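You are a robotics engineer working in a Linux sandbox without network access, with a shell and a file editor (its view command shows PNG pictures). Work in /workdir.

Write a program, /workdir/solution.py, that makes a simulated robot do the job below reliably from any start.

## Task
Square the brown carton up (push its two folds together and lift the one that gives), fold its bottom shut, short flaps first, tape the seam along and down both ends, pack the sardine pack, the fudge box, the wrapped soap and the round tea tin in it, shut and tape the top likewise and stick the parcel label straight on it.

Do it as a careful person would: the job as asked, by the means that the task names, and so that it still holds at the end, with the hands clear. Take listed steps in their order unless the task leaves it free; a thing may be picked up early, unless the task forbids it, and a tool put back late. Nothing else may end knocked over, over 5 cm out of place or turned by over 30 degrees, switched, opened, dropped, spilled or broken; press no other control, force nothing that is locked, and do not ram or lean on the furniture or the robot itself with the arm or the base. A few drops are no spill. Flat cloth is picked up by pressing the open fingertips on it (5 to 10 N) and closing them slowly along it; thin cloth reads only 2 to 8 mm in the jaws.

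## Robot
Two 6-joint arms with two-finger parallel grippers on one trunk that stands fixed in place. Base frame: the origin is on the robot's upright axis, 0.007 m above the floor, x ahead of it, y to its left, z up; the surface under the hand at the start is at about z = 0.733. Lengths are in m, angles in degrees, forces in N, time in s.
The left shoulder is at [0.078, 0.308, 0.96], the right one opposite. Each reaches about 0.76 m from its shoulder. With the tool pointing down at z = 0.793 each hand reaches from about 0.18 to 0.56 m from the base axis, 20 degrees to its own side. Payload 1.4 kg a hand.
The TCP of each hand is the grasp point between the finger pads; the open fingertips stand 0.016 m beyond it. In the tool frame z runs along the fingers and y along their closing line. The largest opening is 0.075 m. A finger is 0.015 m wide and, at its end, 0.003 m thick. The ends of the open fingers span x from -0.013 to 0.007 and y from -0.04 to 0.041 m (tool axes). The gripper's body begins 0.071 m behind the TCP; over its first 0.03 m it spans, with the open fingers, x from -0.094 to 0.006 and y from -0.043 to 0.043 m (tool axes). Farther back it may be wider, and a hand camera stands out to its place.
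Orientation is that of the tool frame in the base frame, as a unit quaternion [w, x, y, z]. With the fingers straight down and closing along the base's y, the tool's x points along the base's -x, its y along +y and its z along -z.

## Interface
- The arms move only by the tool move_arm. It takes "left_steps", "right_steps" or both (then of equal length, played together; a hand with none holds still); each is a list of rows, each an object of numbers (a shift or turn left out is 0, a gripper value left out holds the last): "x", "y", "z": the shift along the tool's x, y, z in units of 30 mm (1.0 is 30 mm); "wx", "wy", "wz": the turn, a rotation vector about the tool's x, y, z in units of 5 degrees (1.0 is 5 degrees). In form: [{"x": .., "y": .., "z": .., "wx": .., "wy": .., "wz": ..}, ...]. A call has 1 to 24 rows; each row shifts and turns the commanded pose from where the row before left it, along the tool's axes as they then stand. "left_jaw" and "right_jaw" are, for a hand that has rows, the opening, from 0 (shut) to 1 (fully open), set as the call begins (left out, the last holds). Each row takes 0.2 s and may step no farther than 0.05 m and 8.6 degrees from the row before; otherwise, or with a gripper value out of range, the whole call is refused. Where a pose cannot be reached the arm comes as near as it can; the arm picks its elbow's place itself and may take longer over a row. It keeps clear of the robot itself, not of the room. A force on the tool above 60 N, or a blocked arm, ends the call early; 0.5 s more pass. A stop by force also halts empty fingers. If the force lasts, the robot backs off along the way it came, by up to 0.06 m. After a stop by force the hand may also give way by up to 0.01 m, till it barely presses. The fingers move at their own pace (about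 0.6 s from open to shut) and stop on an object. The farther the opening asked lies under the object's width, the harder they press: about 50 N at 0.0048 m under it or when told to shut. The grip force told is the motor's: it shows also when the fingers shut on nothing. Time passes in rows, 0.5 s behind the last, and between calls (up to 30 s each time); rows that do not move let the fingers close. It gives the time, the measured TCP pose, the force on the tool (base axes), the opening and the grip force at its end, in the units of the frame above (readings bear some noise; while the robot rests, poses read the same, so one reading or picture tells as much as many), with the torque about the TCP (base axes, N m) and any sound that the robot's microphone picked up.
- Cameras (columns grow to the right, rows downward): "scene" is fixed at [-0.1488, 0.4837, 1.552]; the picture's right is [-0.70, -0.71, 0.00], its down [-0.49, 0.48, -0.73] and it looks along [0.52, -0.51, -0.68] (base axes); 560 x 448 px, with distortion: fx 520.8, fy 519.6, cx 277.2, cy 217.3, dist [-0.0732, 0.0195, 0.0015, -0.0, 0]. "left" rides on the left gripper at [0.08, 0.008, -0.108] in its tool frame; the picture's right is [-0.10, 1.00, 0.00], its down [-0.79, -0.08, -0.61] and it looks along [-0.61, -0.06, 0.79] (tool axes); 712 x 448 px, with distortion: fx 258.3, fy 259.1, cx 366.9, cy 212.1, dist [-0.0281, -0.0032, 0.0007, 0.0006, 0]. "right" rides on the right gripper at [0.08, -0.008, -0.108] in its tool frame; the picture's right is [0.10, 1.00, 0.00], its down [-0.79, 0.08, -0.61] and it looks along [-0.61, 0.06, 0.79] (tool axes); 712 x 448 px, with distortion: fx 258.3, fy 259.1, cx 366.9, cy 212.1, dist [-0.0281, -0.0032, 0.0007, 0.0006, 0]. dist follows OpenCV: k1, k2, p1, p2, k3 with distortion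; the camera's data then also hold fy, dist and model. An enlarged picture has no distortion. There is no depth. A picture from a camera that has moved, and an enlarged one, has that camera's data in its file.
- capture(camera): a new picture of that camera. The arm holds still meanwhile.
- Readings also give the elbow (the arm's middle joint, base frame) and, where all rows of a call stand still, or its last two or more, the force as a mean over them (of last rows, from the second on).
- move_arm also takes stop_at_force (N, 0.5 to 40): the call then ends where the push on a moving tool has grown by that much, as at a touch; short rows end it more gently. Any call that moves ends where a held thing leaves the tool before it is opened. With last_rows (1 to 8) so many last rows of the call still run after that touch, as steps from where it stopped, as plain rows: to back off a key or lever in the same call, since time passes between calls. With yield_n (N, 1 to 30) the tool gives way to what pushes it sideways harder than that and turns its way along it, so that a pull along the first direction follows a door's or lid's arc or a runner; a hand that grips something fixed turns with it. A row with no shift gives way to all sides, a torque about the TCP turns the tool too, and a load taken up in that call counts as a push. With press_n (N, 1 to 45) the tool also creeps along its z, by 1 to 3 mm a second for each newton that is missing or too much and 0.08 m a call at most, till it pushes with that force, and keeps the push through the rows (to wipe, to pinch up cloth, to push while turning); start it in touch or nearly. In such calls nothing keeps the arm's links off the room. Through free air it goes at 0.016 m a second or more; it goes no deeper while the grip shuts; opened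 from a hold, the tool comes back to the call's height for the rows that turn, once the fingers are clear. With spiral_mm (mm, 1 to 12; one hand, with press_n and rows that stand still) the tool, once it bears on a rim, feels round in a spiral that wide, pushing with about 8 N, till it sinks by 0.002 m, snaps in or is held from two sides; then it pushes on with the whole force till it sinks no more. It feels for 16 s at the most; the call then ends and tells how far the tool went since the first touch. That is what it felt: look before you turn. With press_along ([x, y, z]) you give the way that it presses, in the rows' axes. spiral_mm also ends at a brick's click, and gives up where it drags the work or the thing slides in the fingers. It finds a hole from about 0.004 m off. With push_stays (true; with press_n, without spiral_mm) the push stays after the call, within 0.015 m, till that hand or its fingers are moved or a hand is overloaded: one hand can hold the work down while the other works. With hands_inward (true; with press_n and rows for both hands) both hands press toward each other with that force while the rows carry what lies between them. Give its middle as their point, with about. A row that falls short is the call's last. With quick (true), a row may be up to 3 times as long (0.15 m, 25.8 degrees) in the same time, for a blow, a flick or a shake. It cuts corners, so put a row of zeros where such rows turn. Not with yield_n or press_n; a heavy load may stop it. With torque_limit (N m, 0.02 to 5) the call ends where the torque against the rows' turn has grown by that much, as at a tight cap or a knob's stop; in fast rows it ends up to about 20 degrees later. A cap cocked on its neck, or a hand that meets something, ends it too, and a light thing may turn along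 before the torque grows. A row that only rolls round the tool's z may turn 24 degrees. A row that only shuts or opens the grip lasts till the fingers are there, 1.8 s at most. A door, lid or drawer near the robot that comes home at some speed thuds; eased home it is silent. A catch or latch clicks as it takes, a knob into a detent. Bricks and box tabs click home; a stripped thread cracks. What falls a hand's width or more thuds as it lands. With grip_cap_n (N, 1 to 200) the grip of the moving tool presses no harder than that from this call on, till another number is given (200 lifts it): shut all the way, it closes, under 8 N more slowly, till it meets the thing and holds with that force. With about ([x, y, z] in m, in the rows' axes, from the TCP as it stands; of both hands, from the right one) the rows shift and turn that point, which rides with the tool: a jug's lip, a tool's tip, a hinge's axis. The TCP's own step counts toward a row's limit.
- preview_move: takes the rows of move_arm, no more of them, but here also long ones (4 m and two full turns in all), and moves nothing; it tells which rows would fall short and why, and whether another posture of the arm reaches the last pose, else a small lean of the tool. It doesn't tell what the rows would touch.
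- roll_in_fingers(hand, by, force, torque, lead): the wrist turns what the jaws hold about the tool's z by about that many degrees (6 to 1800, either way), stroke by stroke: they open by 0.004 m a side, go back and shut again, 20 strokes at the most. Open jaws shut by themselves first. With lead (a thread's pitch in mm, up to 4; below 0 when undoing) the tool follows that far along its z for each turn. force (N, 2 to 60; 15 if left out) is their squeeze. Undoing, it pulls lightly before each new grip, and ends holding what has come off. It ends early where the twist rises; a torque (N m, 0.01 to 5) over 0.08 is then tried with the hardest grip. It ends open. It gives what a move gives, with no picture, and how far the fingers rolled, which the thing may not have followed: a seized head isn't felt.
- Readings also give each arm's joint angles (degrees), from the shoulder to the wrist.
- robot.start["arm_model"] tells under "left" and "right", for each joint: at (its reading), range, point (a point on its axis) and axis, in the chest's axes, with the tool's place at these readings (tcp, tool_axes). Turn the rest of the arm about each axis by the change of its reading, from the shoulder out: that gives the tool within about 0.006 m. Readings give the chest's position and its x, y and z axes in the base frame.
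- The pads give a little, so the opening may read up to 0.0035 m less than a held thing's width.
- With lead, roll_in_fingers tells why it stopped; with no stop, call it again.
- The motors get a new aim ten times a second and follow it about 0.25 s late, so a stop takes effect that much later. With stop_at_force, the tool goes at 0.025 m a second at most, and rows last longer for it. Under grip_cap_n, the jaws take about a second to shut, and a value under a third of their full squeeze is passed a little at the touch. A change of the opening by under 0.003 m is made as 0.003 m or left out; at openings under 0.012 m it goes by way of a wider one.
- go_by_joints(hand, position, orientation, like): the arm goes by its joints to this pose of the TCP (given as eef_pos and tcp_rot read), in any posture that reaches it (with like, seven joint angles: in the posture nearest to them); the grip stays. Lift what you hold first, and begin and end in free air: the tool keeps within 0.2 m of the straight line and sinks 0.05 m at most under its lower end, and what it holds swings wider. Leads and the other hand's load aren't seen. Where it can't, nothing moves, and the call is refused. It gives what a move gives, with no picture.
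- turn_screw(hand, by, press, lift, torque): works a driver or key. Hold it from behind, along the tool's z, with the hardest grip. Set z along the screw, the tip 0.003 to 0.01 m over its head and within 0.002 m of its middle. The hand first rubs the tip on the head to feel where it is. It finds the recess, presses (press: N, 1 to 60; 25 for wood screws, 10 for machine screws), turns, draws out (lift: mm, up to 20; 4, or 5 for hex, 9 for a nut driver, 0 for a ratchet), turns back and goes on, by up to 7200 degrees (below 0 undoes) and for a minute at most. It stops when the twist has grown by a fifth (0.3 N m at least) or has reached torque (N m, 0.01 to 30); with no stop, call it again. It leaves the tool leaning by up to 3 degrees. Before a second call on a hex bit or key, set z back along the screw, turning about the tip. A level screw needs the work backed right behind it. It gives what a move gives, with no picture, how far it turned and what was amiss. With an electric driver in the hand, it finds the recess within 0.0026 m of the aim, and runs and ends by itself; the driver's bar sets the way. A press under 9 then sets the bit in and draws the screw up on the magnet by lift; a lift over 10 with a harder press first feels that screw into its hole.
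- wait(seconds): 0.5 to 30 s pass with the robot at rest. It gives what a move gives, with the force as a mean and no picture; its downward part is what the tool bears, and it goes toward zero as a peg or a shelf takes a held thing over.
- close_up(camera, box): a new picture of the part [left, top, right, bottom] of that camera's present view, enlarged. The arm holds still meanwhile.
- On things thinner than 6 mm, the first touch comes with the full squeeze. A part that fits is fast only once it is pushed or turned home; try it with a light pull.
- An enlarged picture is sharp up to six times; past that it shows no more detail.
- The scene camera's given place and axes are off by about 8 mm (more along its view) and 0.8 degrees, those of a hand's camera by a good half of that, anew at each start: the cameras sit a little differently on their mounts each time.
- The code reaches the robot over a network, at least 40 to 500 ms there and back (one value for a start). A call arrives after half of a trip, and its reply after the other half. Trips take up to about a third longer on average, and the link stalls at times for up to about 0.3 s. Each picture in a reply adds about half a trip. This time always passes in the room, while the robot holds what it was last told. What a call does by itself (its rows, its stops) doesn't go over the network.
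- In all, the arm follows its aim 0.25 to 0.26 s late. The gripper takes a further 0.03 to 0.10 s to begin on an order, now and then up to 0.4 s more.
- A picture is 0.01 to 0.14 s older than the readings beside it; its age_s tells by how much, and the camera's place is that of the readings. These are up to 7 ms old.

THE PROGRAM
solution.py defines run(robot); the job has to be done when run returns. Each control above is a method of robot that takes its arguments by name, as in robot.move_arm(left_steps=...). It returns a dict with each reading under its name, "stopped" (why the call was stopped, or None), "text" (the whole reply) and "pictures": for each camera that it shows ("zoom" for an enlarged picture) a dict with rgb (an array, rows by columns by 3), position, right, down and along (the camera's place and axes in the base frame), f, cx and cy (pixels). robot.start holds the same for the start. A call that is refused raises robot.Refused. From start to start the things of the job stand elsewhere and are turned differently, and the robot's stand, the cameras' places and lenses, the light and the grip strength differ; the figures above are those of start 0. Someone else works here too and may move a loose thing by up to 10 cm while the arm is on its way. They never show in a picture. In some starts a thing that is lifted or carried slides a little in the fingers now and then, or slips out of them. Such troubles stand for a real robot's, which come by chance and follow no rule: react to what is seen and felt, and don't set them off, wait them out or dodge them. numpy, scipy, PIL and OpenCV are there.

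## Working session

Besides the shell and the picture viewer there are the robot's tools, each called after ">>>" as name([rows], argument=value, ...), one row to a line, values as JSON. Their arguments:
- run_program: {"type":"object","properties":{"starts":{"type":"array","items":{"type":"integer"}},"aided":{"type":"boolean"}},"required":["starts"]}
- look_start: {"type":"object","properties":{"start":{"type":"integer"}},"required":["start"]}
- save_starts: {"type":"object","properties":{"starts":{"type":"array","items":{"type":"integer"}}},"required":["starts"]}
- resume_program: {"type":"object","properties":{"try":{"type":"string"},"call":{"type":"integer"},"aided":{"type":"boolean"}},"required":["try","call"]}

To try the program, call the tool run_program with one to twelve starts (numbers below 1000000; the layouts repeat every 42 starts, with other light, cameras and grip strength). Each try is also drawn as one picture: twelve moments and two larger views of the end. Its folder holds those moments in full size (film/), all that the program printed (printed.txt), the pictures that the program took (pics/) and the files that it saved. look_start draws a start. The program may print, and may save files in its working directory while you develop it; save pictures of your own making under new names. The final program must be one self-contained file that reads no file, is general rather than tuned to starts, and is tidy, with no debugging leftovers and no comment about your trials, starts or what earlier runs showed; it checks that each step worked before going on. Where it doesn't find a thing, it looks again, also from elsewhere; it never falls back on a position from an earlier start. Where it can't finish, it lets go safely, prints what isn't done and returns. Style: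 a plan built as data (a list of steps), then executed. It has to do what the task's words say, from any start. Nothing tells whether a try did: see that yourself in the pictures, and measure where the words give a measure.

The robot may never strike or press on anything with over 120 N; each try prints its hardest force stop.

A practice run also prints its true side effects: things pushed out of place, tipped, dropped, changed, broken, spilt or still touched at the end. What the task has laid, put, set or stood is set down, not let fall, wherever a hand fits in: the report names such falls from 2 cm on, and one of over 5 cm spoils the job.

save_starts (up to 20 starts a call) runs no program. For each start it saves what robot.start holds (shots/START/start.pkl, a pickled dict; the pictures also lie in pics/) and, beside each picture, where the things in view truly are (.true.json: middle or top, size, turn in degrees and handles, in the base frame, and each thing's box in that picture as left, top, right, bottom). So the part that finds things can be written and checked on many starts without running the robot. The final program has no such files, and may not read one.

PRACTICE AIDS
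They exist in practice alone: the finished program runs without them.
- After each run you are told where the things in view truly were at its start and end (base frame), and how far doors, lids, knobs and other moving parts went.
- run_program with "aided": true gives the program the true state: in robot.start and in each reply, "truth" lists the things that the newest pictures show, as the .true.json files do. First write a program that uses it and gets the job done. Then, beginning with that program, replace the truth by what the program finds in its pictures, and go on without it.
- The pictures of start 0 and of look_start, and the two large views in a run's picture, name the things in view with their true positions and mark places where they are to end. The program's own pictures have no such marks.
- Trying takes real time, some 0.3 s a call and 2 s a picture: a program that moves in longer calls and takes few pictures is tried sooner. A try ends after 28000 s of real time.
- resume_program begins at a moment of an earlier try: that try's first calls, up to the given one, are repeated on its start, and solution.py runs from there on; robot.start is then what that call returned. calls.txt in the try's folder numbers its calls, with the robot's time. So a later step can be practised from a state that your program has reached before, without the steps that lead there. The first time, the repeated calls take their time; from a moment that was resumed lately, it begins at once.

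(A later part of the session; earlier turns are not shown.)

View /workdir/v/ends138.png

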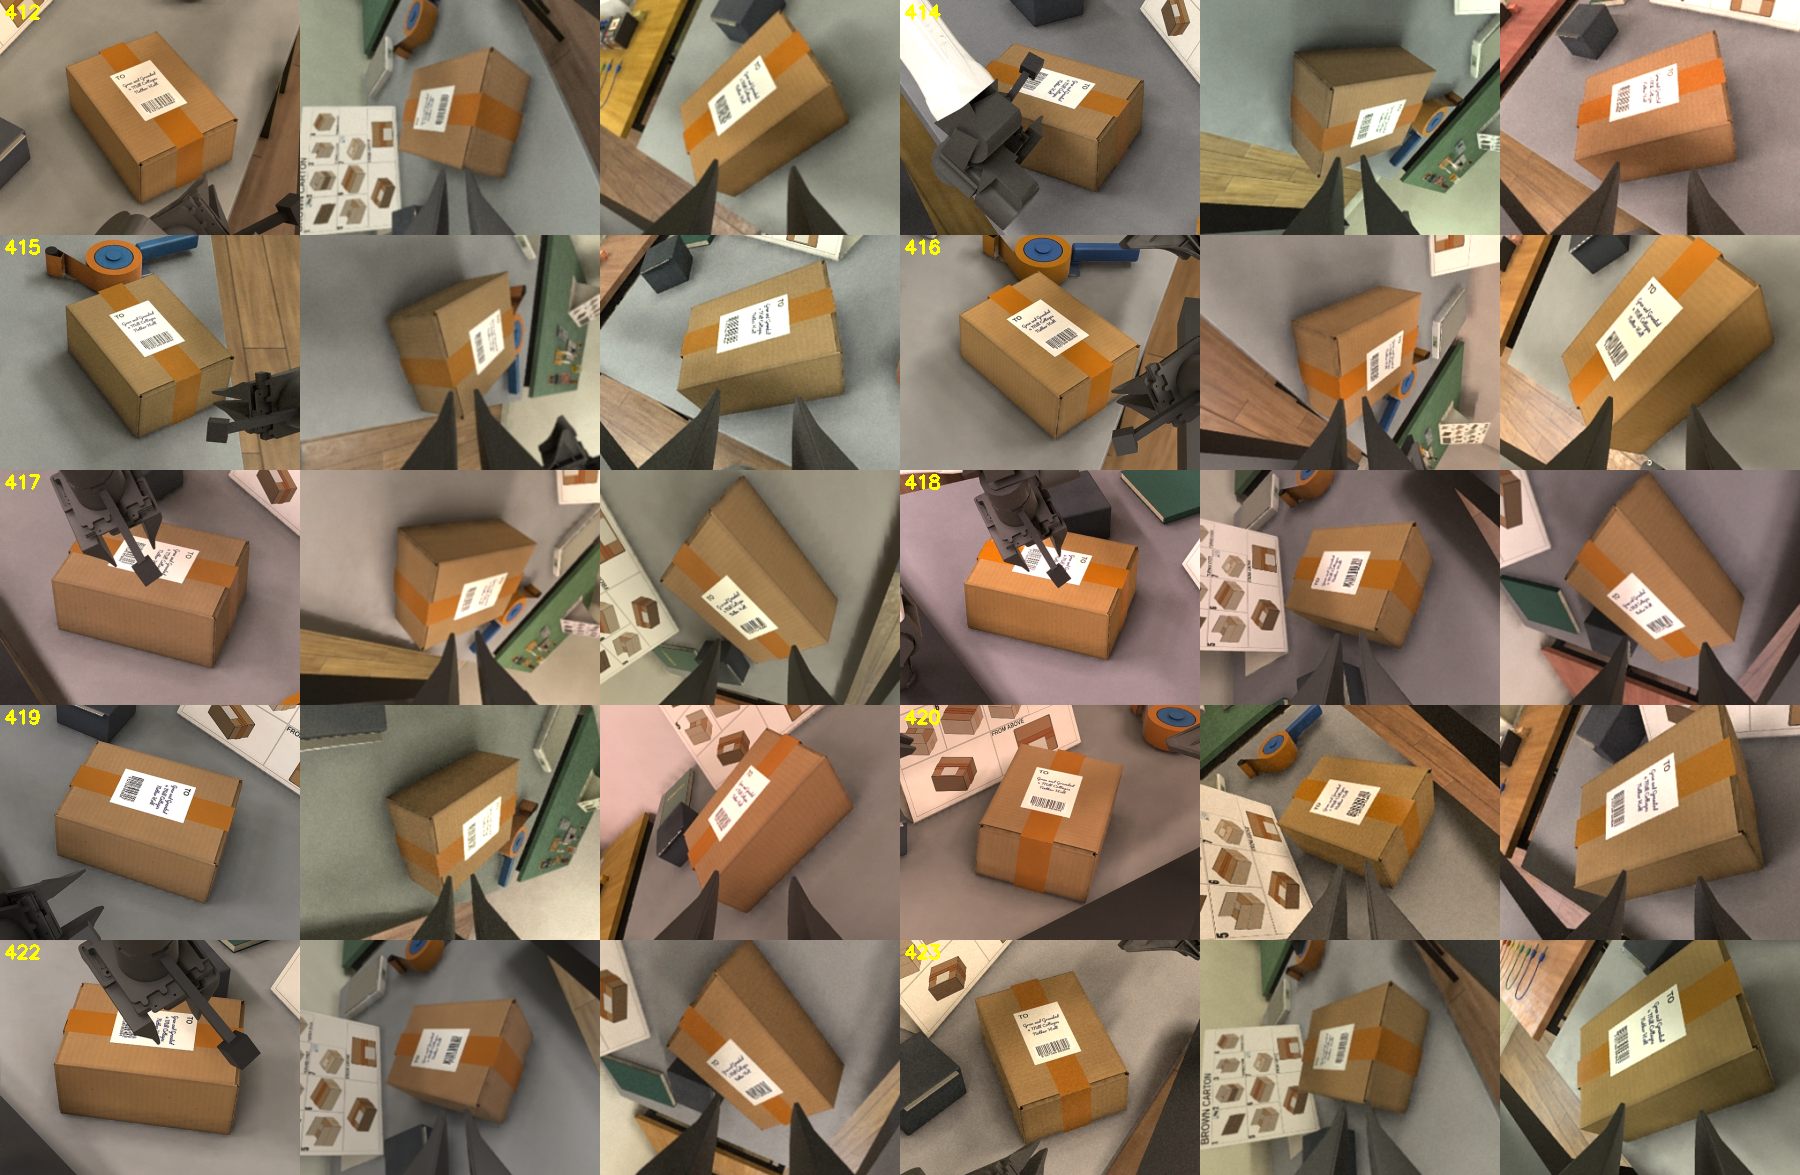

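View /workdir/v/bots138.png

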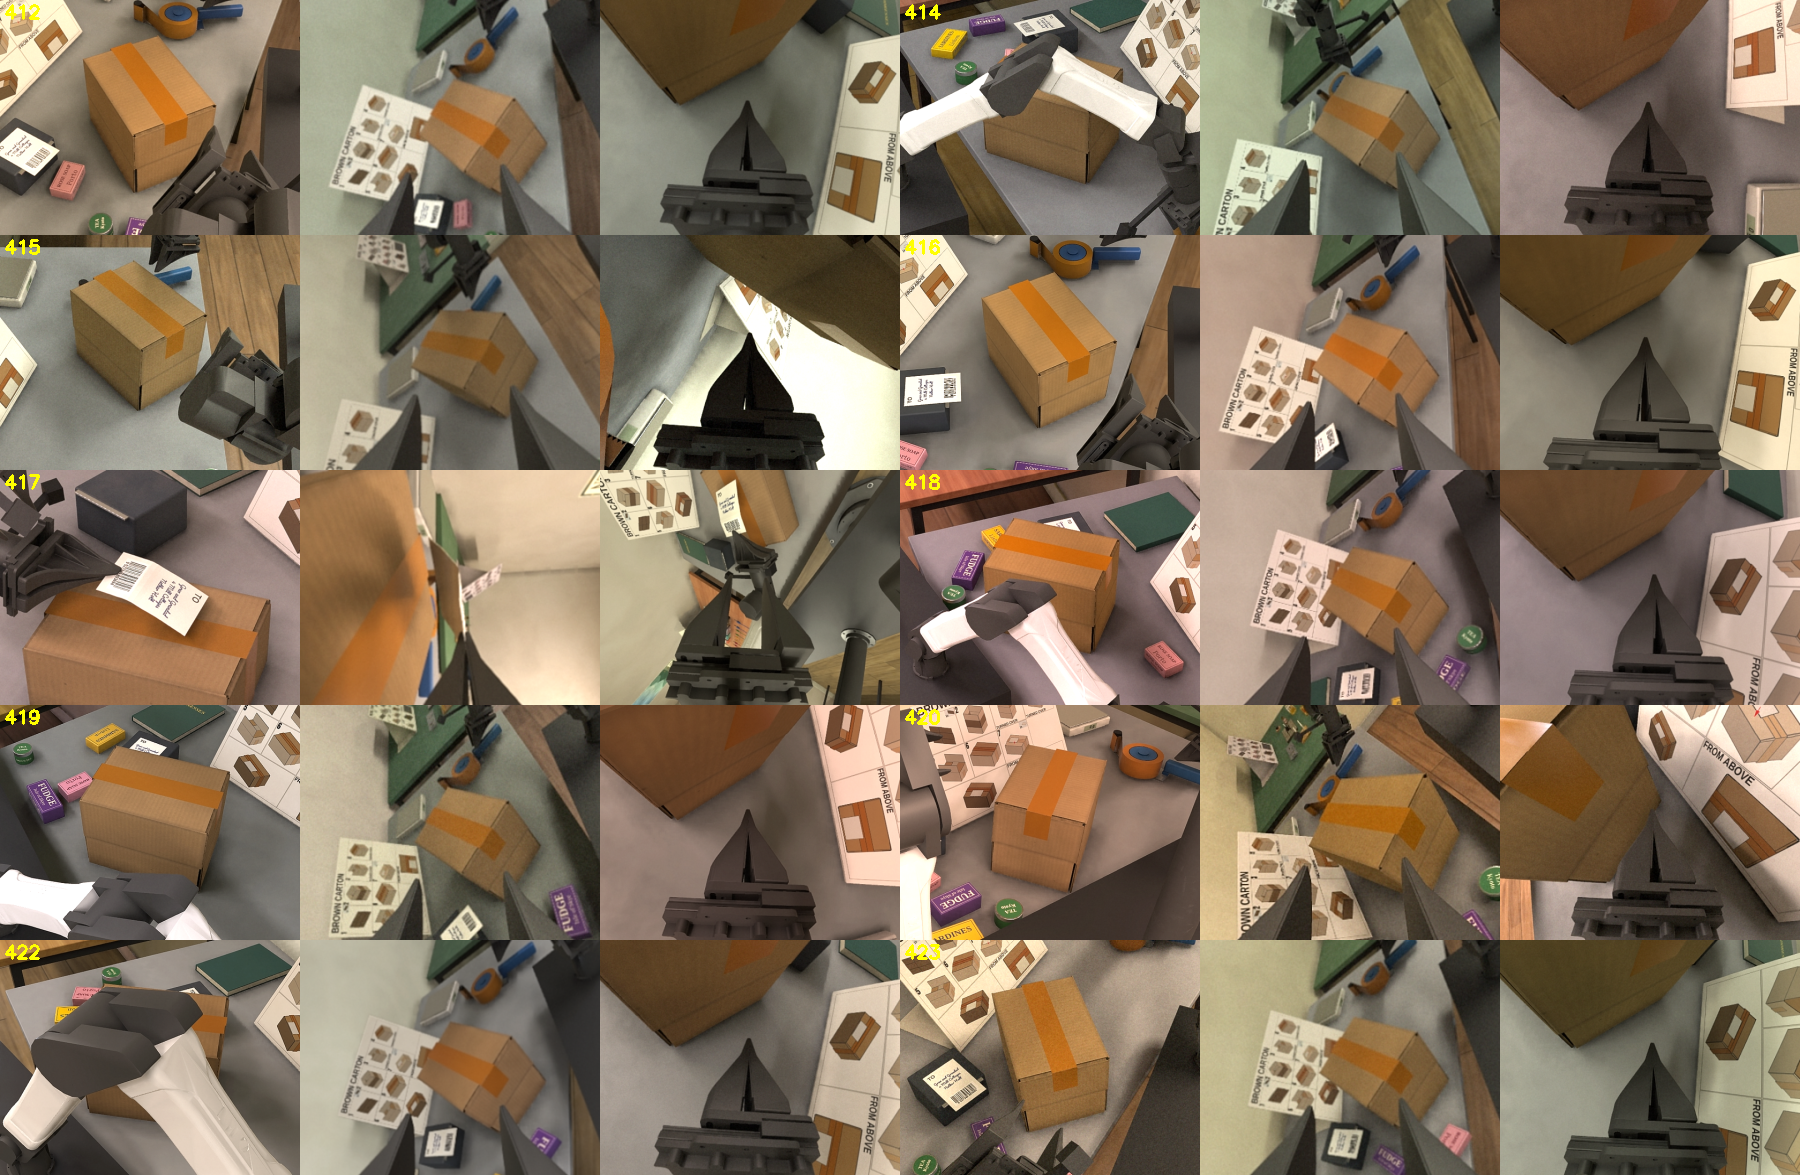

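```bash
cd /workdir; cat bots.py; cat pv.py; ls runs | tail -15; ls runs/138*417*/ | head; cat runs/138*417*/printed.txt | head -40
```

```text
"""bots.py RUN starts...: pictures of the taped bottom, just before the carton is turned over."""
import sys,glob,re,cv2,json,numpy as np
I=[]
for n in sys.argv[2:]:
    R=f'runs/{sys.argv[1]}_start{n}/pics/'; F=sorted((int(re.match(r'\d+',f[len(R):]).group()),f) for f in glob.glob(R+'*.png')); row=[]
    N=np.array([k for k,_ in F]); D=np.diff(N)
    T=[k for k in range(len(D)-7) if D[k]>=33 and D[k+1]==D[k+2]==1 and D[k+3]<14 and D[k+6]>=17]
    k=[t for t in T if N[t]<N[T[0]]+330][-1]+7; last=k+int(np.argmax(D[k:]>=15)); print(n,N[T],N[k],N[last],end='; ')
    Z=[f for _,f in F[k:last+1] if 'zoom' in f]; L=[f for _,f in F[k:last+1] if 'left' in f]; Rr=[f for _,f in F[k:last+1] if 'right' in f]
    for f in (Z[-2],L[-2],Rr[-1]):
        im=cv2.imread(f); im=np.clip(im*(115/im.mean()),0,255).astype(np.uint8)
        if 'left' in f: im=im[0:260,190:530]
        if 'right' in f: im=im[0:420,100:640]
        row.append(cv2.resize(im,(300,235),interpolation=cv2.INTER_AREA))
    row=np.hstack(row); cv2.putText(row,n,(4,18),0,.6,(0,255,255),2); I.append(row)
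I+=[0*I[0]]*(len(I)%2); cv2.imwrite('v/a.png',np.vstack([np.hstack(I[k:k+2]) for k in range(0,len(I),2)]))
"""pv.py RUN START FROM TO [kinds] [cols] [w]: sheet of the program's pictures."""
import sys,glob,re,cv2,numpy as np
R=f'runs/{sys.argv[1]}_start{sys.argv[2]}/pics/'; a,b=int(sys.argv[3]),int(sys.argv[4]); kinds=(sys.argv[5] if len(sys.argv)>5 else 'left,right,zoom,scene').split(','); C=int(sys.argv[6]) if len(sys.argv)>6 else 4; W=int(sys.argv[7]) if len(sys.argv)>7 else 480
F=sorted((int(re.match(r'\d+',f[len(R):]).group()),f) for f in glob.glob(R+'*.png')); I=[]
for n,f in F:
    if a<=n<=b and f[:-4].split('_')[-1] in kinds:
        im=cv2.imread(f); H=W*448//712; s=min(W/im.shape[1],H/im.shape[0]); im=cv2.resize(im,None,fx=s,fy=s,interpolation=cv2.INTER_AREA); T=np.zeros((H+2,W+2,3),np.uint8); T[:im.shape[0],:im.shape[1]]=np.clip(im*1.25,0,255)
        cv2.putText(T,f[len(R):-4],(4,16),0,.55,(0,255,255),1); I.append(T)
I+=[0*I[0]]*(-len(I)%C); cv2.imwrite('v/a.png',np.vstack([np.hstack(I[k:k+C]) for k in range(0,len(I),C)])); print(len(I))
137_start404
137_start405
137_start411
138_start412
138_start413
138_start414
138_start415
138_start416
138_start417
138_start418
138_start419
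138_start420
138_start421
138_start422
138_start423
calls.txt
film
film.png
pics
printed.txt
solution.py
Could not tape the bottom: stopped in row 6 (right hand): the held thing left the tool; the commanded pose is now the measured one.
Could not pack the wrapped soap: stopped in row 6 (right hand): the held thing left the tool; the commanded pose is now the measured one.
The parcel is packed, taped and labelled.
```

```bash
cd /workdir; cat runs/138*413*/printed.txt | head -40; echo ----; cat runs/138*421*/printed.txt | head -40; wc -l p/*.py
```

```text
Could not lay the flat carton handy: stopped in row 6 (left hand): the held thing left the tool; the commanded pose is now the measured one.
Could not fold the long bottom flaps: the carton is not as it should be.
Could not fold the long bottom flaps: the carton is not as it should be.
Could not fold the long bottom flaps: the carton is not as it should be.
Could not fold the long bottom flaps: the carton is not as it should be.
Could not fold the long bottom flaps: the carton is not as it should be.
Could not fold the long bottom flaps: the carton is not as it should be.
Not done: fold the long bottom flaps; set the carton handy for taping; tape the bottom; put the tape gun down; turn the carton over; pack the sardine pack; pack the fudge box; pack the wrapped soap; pack the tea tin; set the carton handy for folding; crease the short top flaps; fold the short top flaps; fold the long top flaps; set the carton handy for taping; tape the top; put the tape gun back; take the label; lay the label on the carton; press the label down.
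----
Could not pack the sardine pack: the sardine pack does not stay where it was seen.
Could not pack the sardine pack: the right hand lacks reach or room.
Could not pack the sardine pack: the wrapped soap did not get down to its place.
Could not pack the sardine pack: the fingers met something on their way to the wrapped soap.
Could not pack the sardine pack: the jaws missed the sardine pack.
Could not pack the sardine pack: the jaws missed the sardine pack.
Not done: pack the sardine pack; pack the fudge box; pack the wrapped soap; pack the tea tin; set the carton handy for folding; crease the short top flaps; fold the short top flaps; fold the long top flaps; set the carton handy for taping; tape the top; put the tape gun back; take the label; lay the label on the carton; press the label down.
   142 p/arms.py
   277 p/closer.py
   472 p/former.py
   119 p/geometry.py
   171 p/gunner.py
   191 p/handler.py
    86 p/harness.py
   131 p/job.py
   128 p/labeller.py
   131 p/models.py
   198 p/mover.py
   100 p/packer.py
   216 p/planner.py
   242 p/rig.py
   251 p/sight.py
   143 p/survey.py
   149 p/taper.py
    19 p/trace_dev.py
   127 p/turner.py
  3293 total
```

```bash
cd /workdir; ls runs/138_start417/pics/*.png | sed 's/.*\///; s/.png//' | sort -n | awk -F_ '$1>450 && $1<900' | tr '\n' ' '; echo; echo; ls runs/138_start413/pics/*.png | sed 's/.*\///; s/.png//' | sort -n | tail -90 | tr '\n' ' '; echo; echo;  ls runs/138_start421/pics/*.png | sed 's/.*\///; s/.png//' | sort -n | tail -110 | tr '\n' ' '
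```

```text
455_left 456_right 457_zoom 472_left 473_right 474_zoom 479_left 480_right 481_zoom 490_left 491_right 492_zoom 507_left 508_right 509_zoom 515_left 516_right 517_zoom 518_left 519_right 520_scene 521_left 522_right 523_zoom 528_left 529_right 530_zoom 546_left 547_right 548_zoom 549_left 550_right 551_scene 554_right 555_zoom 561_left 562_right 563_zoom 573_right 574_zoom 579_right 580_zoom 587_left 588_right 589_zoom 590_left 591_right 592_zoom 602_left 603_right 604_zoom 606_right 607_scene 608_left 609_right 610_scene 611_left 612_right 613_zoom 614_left 615_right 616_scene 619_right 620_zoom 626_left 627_right 628_zoom 629_left 630_right 631_zoom 636_left 637_right 638_zoom 639_left 640_right 641_zoom 645_left 646_right 647_zoom 650_left 651_right 652_zoom 684_left 685_right 686_zoom 693_left 694_right 695_zoom 723_left 724_right 725_scene 726_left 727_right 728_zoom 739_right 740_zoom 744_right 745_zoom 752_left 753_right 754_zoom 764_right 765_zoom 766_left 767_right 768_scene 769_left 770_right 771_zoom 775_left 776_right 777_zoom 799_left 800_right 801_zoom 802_left 804_right 805_scene 806_left 807_right 808_zoom 809_left 810_right 811_scene 815_left 816_zoom 822_left 823_right 824_zoom 833_left 834_zoom 840_right 841_zoom 847_left 848_right 849_zoom 853_left 854_right 855_zoom 856_left 857_right 858_zoom 874_right 875_left 876_right 877_scene 878_left 879_right 880_zoom 881_left 882_right 883_scene 888_right 889_zoom 895_left 896_right 897_zoom 

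801_left 802_right 803_zoom 807_left 808_right 809_zoom 815_left 816_right 817_zoom 818_left 819_right 820_scene 821_left 822_right 823_scene 834_left 835_right 836_zoom 837_left 838_right 839_scene 840_left 841_right 842_zoom 843_left 844_right 845_scene 846_left 847_right 848_zoom 849_left 850_right 851_scene 852_left 853_right 854_zoom 857_left 858_right 859_zoom 865_left 866_right 867_zoom 868_left 869_right 870_scene 871_left 872_right 873_scene 884_left 885_right 886_zoom 887_left 888_right 889_scene 890_left 891_right 892_zoom 897_left 898_right 899_zoom 915_left 916_right 917_zoom 918_left 919_right 920_scene 921_left 922_right 923_zoom 924_left 925_right 926_scene 927_left 928_right 929_zoom 934_left 935_right 936_zoom 942_left 943_right 944_zoom 945_left 946_right 947_scene 948_left 949_right 950_scene 961_left 962_right 963_zoom 

712_scene 722_left 723_right 724_zoom 725_left 726_right 727_scene 728_left 729_right 730_zoom 732_right 733_left 734_right 735_scene 737_left 738_scene 743_right 744_zoom 746_left 747_scene 758_left 759_right 760_zoom 761_left 762_right 763_scene 764_left 765_right 766_zoom 768_right 769_left 770_right 771_scene 773_left 774_scene 776_left 777_scene 782_left 783_zoom 789_left 790_right 791_zoom 806_left 807_right 808_zoom 809_left 811_right 812_scene 813_left 814_right 815_zoom 826_left 827_right 828_zoom 830_right 831_left 832_right 833_scene 835_left 836_scene 841_left 842_zoom 858_left 859_right 860_zoom 861_left 862_right 863_scene 864_left 865_right 866_zoom 868_right 869_left 870_right 871_scene 873_left 874_scene 880_right 881_zoom 888_left 889_right 890_zoom 900_right 901_zoom 906_left 907_zoom 911_left 912_zoom 927_left 928_right 929_zoom 930_left 931_right 932_scene 933_left 934_right 935_zoom 937_right 938_left 939_right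 940_scene 942_left 943_scene 946_left 947_zoom 951_left 952_zoom 965_left 966_right 967_zoom 
```

```bash
cd /workdir; cat p/closer.py
```

```text
from former import *

# ---------------------------------------------------------------- folding the flaps shut

# What it usually takes at a fingertip to fold a flap, and the most that is tried.
SHORT_FORCES, LONG_FORCES = (3.5, 9), (6.5, 14)

# A long flap keeps the short ones down when it is half shut. Two that are no more than ajar can be pressed shut with one open hand.
HALF_SHUT, AJAR = 50, 40

# The middle of the fingers' slanting backs, in the tool frame.
BACKS = np.array([-0.048, 0, -0.0235])


def spring_back(most):
    """The angle at which a flap comes to rest after it was folded this far."""
    return 0.66 * (most - 12)


def opposite(hinge):
    """The long flap across the seam from this one."""
    return LONG[hinge[0] == LONG[0]], hinge[1]


def seam_frame(carton):
    """A level frame in the middle of the upper end's shut face, with x along the seam towards the robot's left."""
    along = unit(carton.pose[:3, 0] * [1, 1, 0])
    middle = np.mean([carton_plates(carton)[wall].pose[:3, 3] for wall in WALLS], 0) + (HEIGHT + CARD) / 2 * Z
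    return pose(middle, axes(Z, along * np.sign(along @ [-0.5, 0.87, 0])))


def touching(plate, points, turns):
    """Tool poses with the shut tips at points on a plate, backed off till the hand just touches it; and by how far."""
    balls, poses = np.vstack(hand_parts(0)), tip_at(apply(plate.pose, points), turns)
    local = carry(inv(plate.pose) @ poses, balls)
    over = (np.abs(local[..., 0]) < plate.half[0] + 0.004) & (np.abs(local[..., 2]) < plate.half[2] + 0.006)
    back = np.where(over, plate.half[1] + balls[:, 3] - local[..., 1], 0).max(-1)
    return pose(back[..., None] * plate.pose[:3, 1]) @ poses, back


class Closer(Former):
    """Folds an end of the carton shut."""

    def stroke(self, side, hinge, cartons, turns, spots, prefer, others, swept=()):
        """The best way for a hand to come to a flap and push it through the carton's states, while the other arm takes these postures.

        Of the turns, one is picked for the stroke's second half, and then another to begin with."""
        plates = [carton_plates(carton) for carton in cartons]
        flaps, solids, count = [P.pop(hinge) for P in plates], self.solids("carton"), len(cartons)
        plates[-1].update(enumerate(swept))

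        def stages_for(numbers, runs, spots):
            poses, backs = zip(*[touching(flaps[n], spots, R) for n, R in zip(numbers, runs)])
            stages = [Stage(P, 0, solids, list(plates[n].values()), other=others[n]) for n, P in zip(numbers, poses)]
            return stages, (np.array(backs) ** 2).mean(0) / 0.015 ** 2

        stages, cost = stages_for(range(count // 2 + 1, count), [turns] * count, spots)
        best = self.choose(side, stages, prefer + cost).index
        swing = logm(turns[best].T @ turns)
        near = np.flatnonzero((np.linalg.norm(swing, axis=1) < 1) & (spots == spots[best]).all(1))
        shares = np.clip(1.2 - 1.2 * np.arange(count) / (count // 2 + 1), 0, 1)
        stages, cost = stages_for(range(count), [turns[best] @ expm(share * swing[near]) for share in shares], spots[best])
        outward = flaps[0].pose[:3, 1]
        coming = [Stage(pose(0.03 * outward + 0.05 * Z) @ stages[0].poses, 0, solids + shape("carton", cartons[0]), other=others[0]),
                  stages[0]._replace(poses=pose(0.015 * outward) @ stages[0].poses)]
        return self.choose(side, coming + stages, 0.5 * (prefer[near] + prefer[best]) + cost + (swing[near] ** 2).sum(1))

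    def short_strokes(self, carton, end, most):
        """The hands push the short flaps towards each other at their middles, which leaves the carton square and in place."""
        along, plates = seam_frame(carton)[:3, 0], carton_plates(carton)
        hinges = [(wall, end) for wall in sorted(SHORT, key=lambda wall: -plates[wall].pose[:3, 3] @ along)]
        cartons = [bent(carton, dict(zip(hinges, pair))) for pair in np.linspace([angle(carton, hinge) for hinge in hinges], most, 9)]
        choices, others, spots = [], [None] * 9, np.tile((0.06 - FLAP / 2) * Z, (len(ANY_TURN), 1))
        for side, hinge in zip(SIDES, hinges):
            choices.append(self.stroke(side, hinge, cartons, ANY_TURN, spots, np.zeros(len(spots)), others))
            others = self.arms[side].inverse(choices[-1].poses[2:])[0]
        return hinges, cartons, choices

    def bridge(self, carton, hinge, others):
        """The right hand's way to hold both short flaps down with its fingers' slanting backs, while the left one bends a long flap."""
        S = seam_frame(carton)
        aside = -carton_plates(carton)[hinge[0]].pose[:3, 1]
        lean, twist, off = grid(range(-12, 13, 4), range(-20, 21, 4), (0.014, 0.02, 0.026, 0.032, 0.038)).T
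        turns = S[:3, :3] @ rot(Z, 180 + twist) @ rot(X, lean) @ rot(Y, 225)
        down = pose(S[:3, 3] + off[:, None] * aside - 0.001 * Z - turns @ BACKS, turns)
        held = carton_plates(bent(carton, {hinge: HALF_SHUT}))
        stages = [Stage(P, 0, self.solids("carton"), [held[wall, hinge[1]] for wall in LONG], other=q) for q in others for P in (pose(0.1 * Z) @ down, down)]
        return self.choose("right", stages, (twist / 30) ** 2 + (lean / 25) ** 2)

    def long_bend(self, carton, hinge, waiting=None):
        """How the left hand bends a long flap in its jaws, which doesn't shove the carton as a push would; and the carton then.

        The right hand holds the short flaps down, unless it is waiting in the given posture on the other long flap."""
        carton = bent(carton, {(wall, hinge[1]): 90 for wall in SHORT})
        cartons = [bent(carton, {hinge: a}) for a in (*np.linspace(angle(carton, hinge), HALF_SHUT, 3), HALF_SHUT + 21)]
        if flap_angles(carton, LONG, hinge[1]).max() > 20:
            pinch = self.pinch_for("left", hinge, cartons, [waiting] * 5, slip_out=True)
            return ([], carton) if angle(carton, hinge) > np.interp(pinch.cost, (FAIR, 1.7 * FAIR, DOABLE), (HALF_SHUT + 15, HALF_SHUT - 3, AJAR)) else ([pinch], cartons[-1])
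        waiting = self.arms["right"].inverse(self.bridge(carton, hinge, [None]).poses[1])[0]
        pinch = self.pinch_for("left", hinge, cartons, [waiting] * 4, slip_out=True)
        return [pinch, self.bridge(carton, hinge, self.arms["left"].inverse(pinch.poses[[1, 3]])[0])], cartons[-1]

    def long_stroke(self, carton, hinge, other=None):
        """The right tip's way to shut a bent long flap, leaving room for the other one to follow; and the carton's states."""
        cartons, along = [bent(carton, {hinge: a}) for a in np.linspace(angle(carton, hinge), 91, 3)], seam_frame(carton)[:3, 0]
        turns, off = np.tile(ANY_TURN, (3, 1, 1)), np.repeat([0.01, -0.015, -0.04], len(ANY_TURN))
        spots = np.outer(off * np.sign(carton_plates(carton)[hinge].pose[:3, 0] @ along), X) + (0.064 - FLAP / 2) * Z
        prefer, facing = 8 * np.maximum(0, 0.4 - turns[:, :, 2] @ along) ** 2 + ((off + 0.02) / 0.05) ** 2, opposite(hinge)
        swept = [carton_plates(bent(carton, {facing: a}))[facing] for a in (35, 55, 75) if a > angle(carton, facing)]
        return self.stroke("right", hinge, cartons, turns, spots, prefer, [other, None, None], swept), cartons

    def long_cost(self, carton, hinges):
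        """What it costs to fold the long flaps in this order. One that is bent already should come first.

        Else the far one should: folded last, it catches on the left hand, which drags the carton along."""
        drags = carton_plates(carton)[hinges[0][0]].pose[0, 1] < 0
        cost, waiting = max(0, angle(carton, hinges[1]) - angle(carton, hinges[0]) - 5) / 2 + 4 * drags, None
        for hinge in hinges:
            choices, carton = self.long_bend(carton, hinge, waiting)
            stroke, (*_, carton) = self.long_stroke(carton, hinge)
            cost, waiting = cost + sum(choice.cost for choice in choices + [stroke]), self.arms["right"].inverse(stroke.poses[-1])[0]
        return cost

    def push_flaps(self, hinges, cartons, ways):
        """Take the hands along their ways, a pose for each state of the carton, and push as hard as their flaps need.

        Short flaps wedge between the long ones if the carton isn't quite square; they square it when the push is taken off."""
        hinges, short = dict(zip(ways, hinges)), hinges[0][0] in SHORT
        force, most = SHORT_FORCES if short else LONG_FORCES
        for n, carton in enumerate(cartons[1:], 1):
            inward = {side: -carton_plates(carton)[hinge].pose[:3, 1] for side, hinge in hinges.items()}
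            for _ in range(5):
                self.creep({side: way[n] for side, way in ways.items()}, 0.005, 2, 6, inward, speed=0.06, push={side: force * inward[side] for side in ways})
                behind = np.mean([self.lag(side) @ inward[side] for side in ways])
                log("     push", n, force, [(mm(self.lag(k)), self.effort(k).round()) for k in ways])  #D
                force = np.clip(force + 200 * behind, 2, most)
                if short and behind > 0.004:
                    self.ease(*ways)
                if behind < (0.003 if carton is cartons[-1] else 0.008):
                    rest = {hinge: max(spring_back(angle(carton, hinge)), angle(self.carton, hinge)) for hinge in hinges.values()}
                    self.things["carton"] = bent(self.carton, rest)
                    break
            if n % 2 == (len(cartons) - 1) % 2:  #D
                self.shoot("scene", corners(shape("carton", carton)))  #D
                peek("truth", ([round(angle(carton, h)) for h in hinges.values()]))  #D
            if behind > 0.015:
                self.move({side: way[n::-1] for side, way in ways.items()})
                raise Failed("a flap does not give")

    def bend(self, hinge, most, rest):
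        """Take a flap in the jaws, bend it to an angle, and let it go at the one that it springs back to."""
        carton = self.carton
        cartons = [bent(carton, {hinge: a}) for a in (*np.interp((0, 0.44, 0.74, 1), (0, 1), (angle(carton, hinge), most)), rest)]
        choice = cheapest(self.pinch_for(side, hinge, cartons) for side in SIDES)
        side = choice.side
        log("   bend", hinge, most, why(choice))  #D
        self.make_way(choice)
        self.pinch(carton, [choice])
        self.move({side: choice.poses[2]}, 0.07, push={side: -0.4 * Z})
        log("     bending", mm(self.lag(side)), self.effort(side).round(), mm(self.opening(side)))  #D
        if np.linalg.norm(self.lag(side)) > 0.03:
            self.move({side: choice.poses[1]}, 0.07)
            raise Failed("a flap is jammed")
        self.creep({side: choice.poses[3:5]}, 0.003, 2, 4, speed=0.07, push={side: -Z})
        self.wait(2)
        self.shoot("scene")  #D
        peek("truth", (mm(self.lag(side)), self.effort(side).round()))  #D
        self.move({side: choice.poses[5]}, 0.07)
        self.things["carton"] = cartons[-1]
        self.let_go([choice])
        self.watch()

    def spread(self, walls, end, most):
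        """Bend those of these flaps back that lean into the carton by more than so much."""
        for hinge in [(wall, end) for wall in walls] * 2:
            if angle(self.carton, hinge) > most:
                self.bend(hinge, -min(50, 22 + angle(self.carton, hinge)), -4)

    def crease_short(self, attempt, end):
        """Bend the short flaps in between the long ones, held in the jaws: a push on them would shove or flatten the carton."""
        bends = flap_angles(self.watch(), SHORT, end)
        if bends.min() < 22:
            self.spread(LONG, end, 5 if attempt else 8)
            if bends.max() < 15 and end == "bottom" and abs(angle(self.carton, "corner") - 90) > 7:
                self.square(attempt)
        for wall in SHORT:
            if angle(self.carton, (wall, end)) < 24:
                self.bend((wall, end), 57, 33)
        if flap_angles(self.carton, SHORT, end).min() < 22:
            raise Failed("a short flap did not stay bent")

    def fold_short(self, attempt, end):
        """Fold the short flaps in, and on beyond shut, so that they spring back as little as may be."""
        carton = self.watch()
        if flap_angles(carton, SHORT, end).min() < 62:
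            hinges, cartons, choices = self.short_strokes(carton, end, 132 if end == "bottom" else 116)
            log("   short", why(*choices))  #D
            self.come_to(choices)
            self.check_still(carton)
            self.move({c.side: c.poses[1] for c in choices})
            self.creep({c.side: c.poses[2] for c in choices}, 0.003, 2, 4, speed=0.06)
            self.push_flaps(hinges, cartons, {c.side: c.poses[2:] for c in choices})
            self.wait(2)
            back = [n for n, c in enumerate(cartons, 2) if angle(c, hinges[0]) > 90][::-1]
            self.move({c.side: [*c.poses[back], self.drawn_back(c.side, c.poses[back[-1]], 0.11)] for c in choices})
            self.step_back()
            if flap_angles(self.watch(), SHORT, end).min() < 60 - 3 * attempt:
                raise Failed("the short flaps sprang back too far")

    def let_rise(self, hinge):
        """Take the right tip off a long flap, along the way on which that springs back."""
        rise = np.array([(0.002, 0.017), (0.009, 0.033), (0.02, 0.05)]) @ [carton_plates(self.carton)[hinge[0]].pose[:3, 1], Z]
        self.bias["right"] = np.zeros(6)
        self.move({"right": self.hand("right")}, rest=1)
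        hand, swings = self.hand("right"), np.array([0, 0.04, 0.08])
        outward = np.outer(swings, unit(np.cross(hand[:3, 3] - SHOULDER["right"], Z)))
        stages = [Stage(tip_at(apply(hand, TIP) + up, expm(n * outward) @ hand[:3, :3]), 0, ()) for n, up in enumerate(rise, 1)]
        self.move({"right": self.choose("right", stages, 40 * swings, 0).poses}, 0.06)
        self.things["carton"] = bent(self.carton, {hinge: spring_back(90)})
        self.move({"right": self.drawn_back("right", self.hand("right"), 0.04)})

    def shut_long(self, hinge, held):
        """Fold a long flap, and leave the right tip on it. That tip may be holding the other one down at first."""
        carton = self.carton
        choices, after = self.long_bend(carton, hinge, held and self.joints("right"))
        log("   long", hinge, why(*choices))  #D
        if choices:
            pinch = choices[0]
            if choices[-1].cost > DOABLE + 2:
                raise Failed("the hands lack room at the long flaps")
            if not held:
                self.make_way(pinch)
            self.pinch(carton, [pinch])
            for bridge in choices[1:]:
                self.come_to([bridge], most=np.inf)
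                self.creep({"right": bridge.poses[1]}, 0.003, 3, 5, speed=0.07, push={"right": -2 * Z})
                self.creep({"left": pinch.poses[2:4]}, 0.004, 2, 5, speed=0.05, push={"left": -5 * Z})
                self.move({"right": bridge.poses[0]})
            self.creep({"left": pinch.poses[2 * len(choices):5]}, 0.004, 2, 5, speed=0.05, push={"left": -5 * Z})
            self.shoot("scene", corners(shape("carton", carton)))  #D
            peek("truth", ("bent", mm(self.opening("left")), mm(self.lag("left")), self.effort("left").round()))  #D
            self.things["carton"] = after
        try:
            if held:
                self.let_rise(held)
            if angle(self.watch(free=()), hinge) < angle(after, hinge) - 14:
                raise Failed("a long flap did not bend")
            self.things["carton"] = bent(self.carton, {opposite(hinge): min(angle(c, opposite(hinge)) for c in (carton, self.carton))})
            stroke, cartons = self.long_stroke(self.carton, hinge, self.joints("left"))
            self.come_to([stroke])
        except Failed:
            # A bent flap clings to the jaws, which would drag the carton along as they leave.
            if choices:
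                self.move({"left": pinch.poses[3:1:-1]}, 0.05)
                self.things["carton"] = bent(self.carton, {hinge: AJAR})
            raise
        self.move({"right": stroke.poses[1]})
        self.creep({"right": stroke.poses[2]}, 0.003, 2, 4, speed=0.06)
        if choices:
            self.move({"right": stroke.poses[2]}, rest=1, push={"right": -7 * Z})
            self.release("left", LOOSE)
            self.move({"left": self.hand("left") @ inv(pinch.poses[-2]) @ pinch.poses[-1]})
        self.push_flaps([hinge], cartons, {"right": stroke.poses[2:]})
        self.move({"right": stroke.poses[-1]}, rest=4, push={"right": -9 * Z})
        self.things["carton"] = cartons[-1]._replace(pose=self.watch(cartons[-1], free=()).pose)

    def fold_long(self, attempt, end):
        """Fold the long flaps over the short ones."""
        carton = self.watch()
        if flap_angles(carton, LONG, end).min() < AJAR - min(attempt, 3):
            first, second = min(([(wall, end) for wall in walls] for walls in (LONG, LONG[::-1])), key=lambda hinges: self.long_cost(carton, hinges))
            self.shut_long(first, None)
            self.shut_long(second, first)
            self.let_rise(second)
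            self.step_back()
            if flap_angles(self.watch(), LONG, end).min() < AJAR:
                raise Failed("the long flaps sprang back too far")
```

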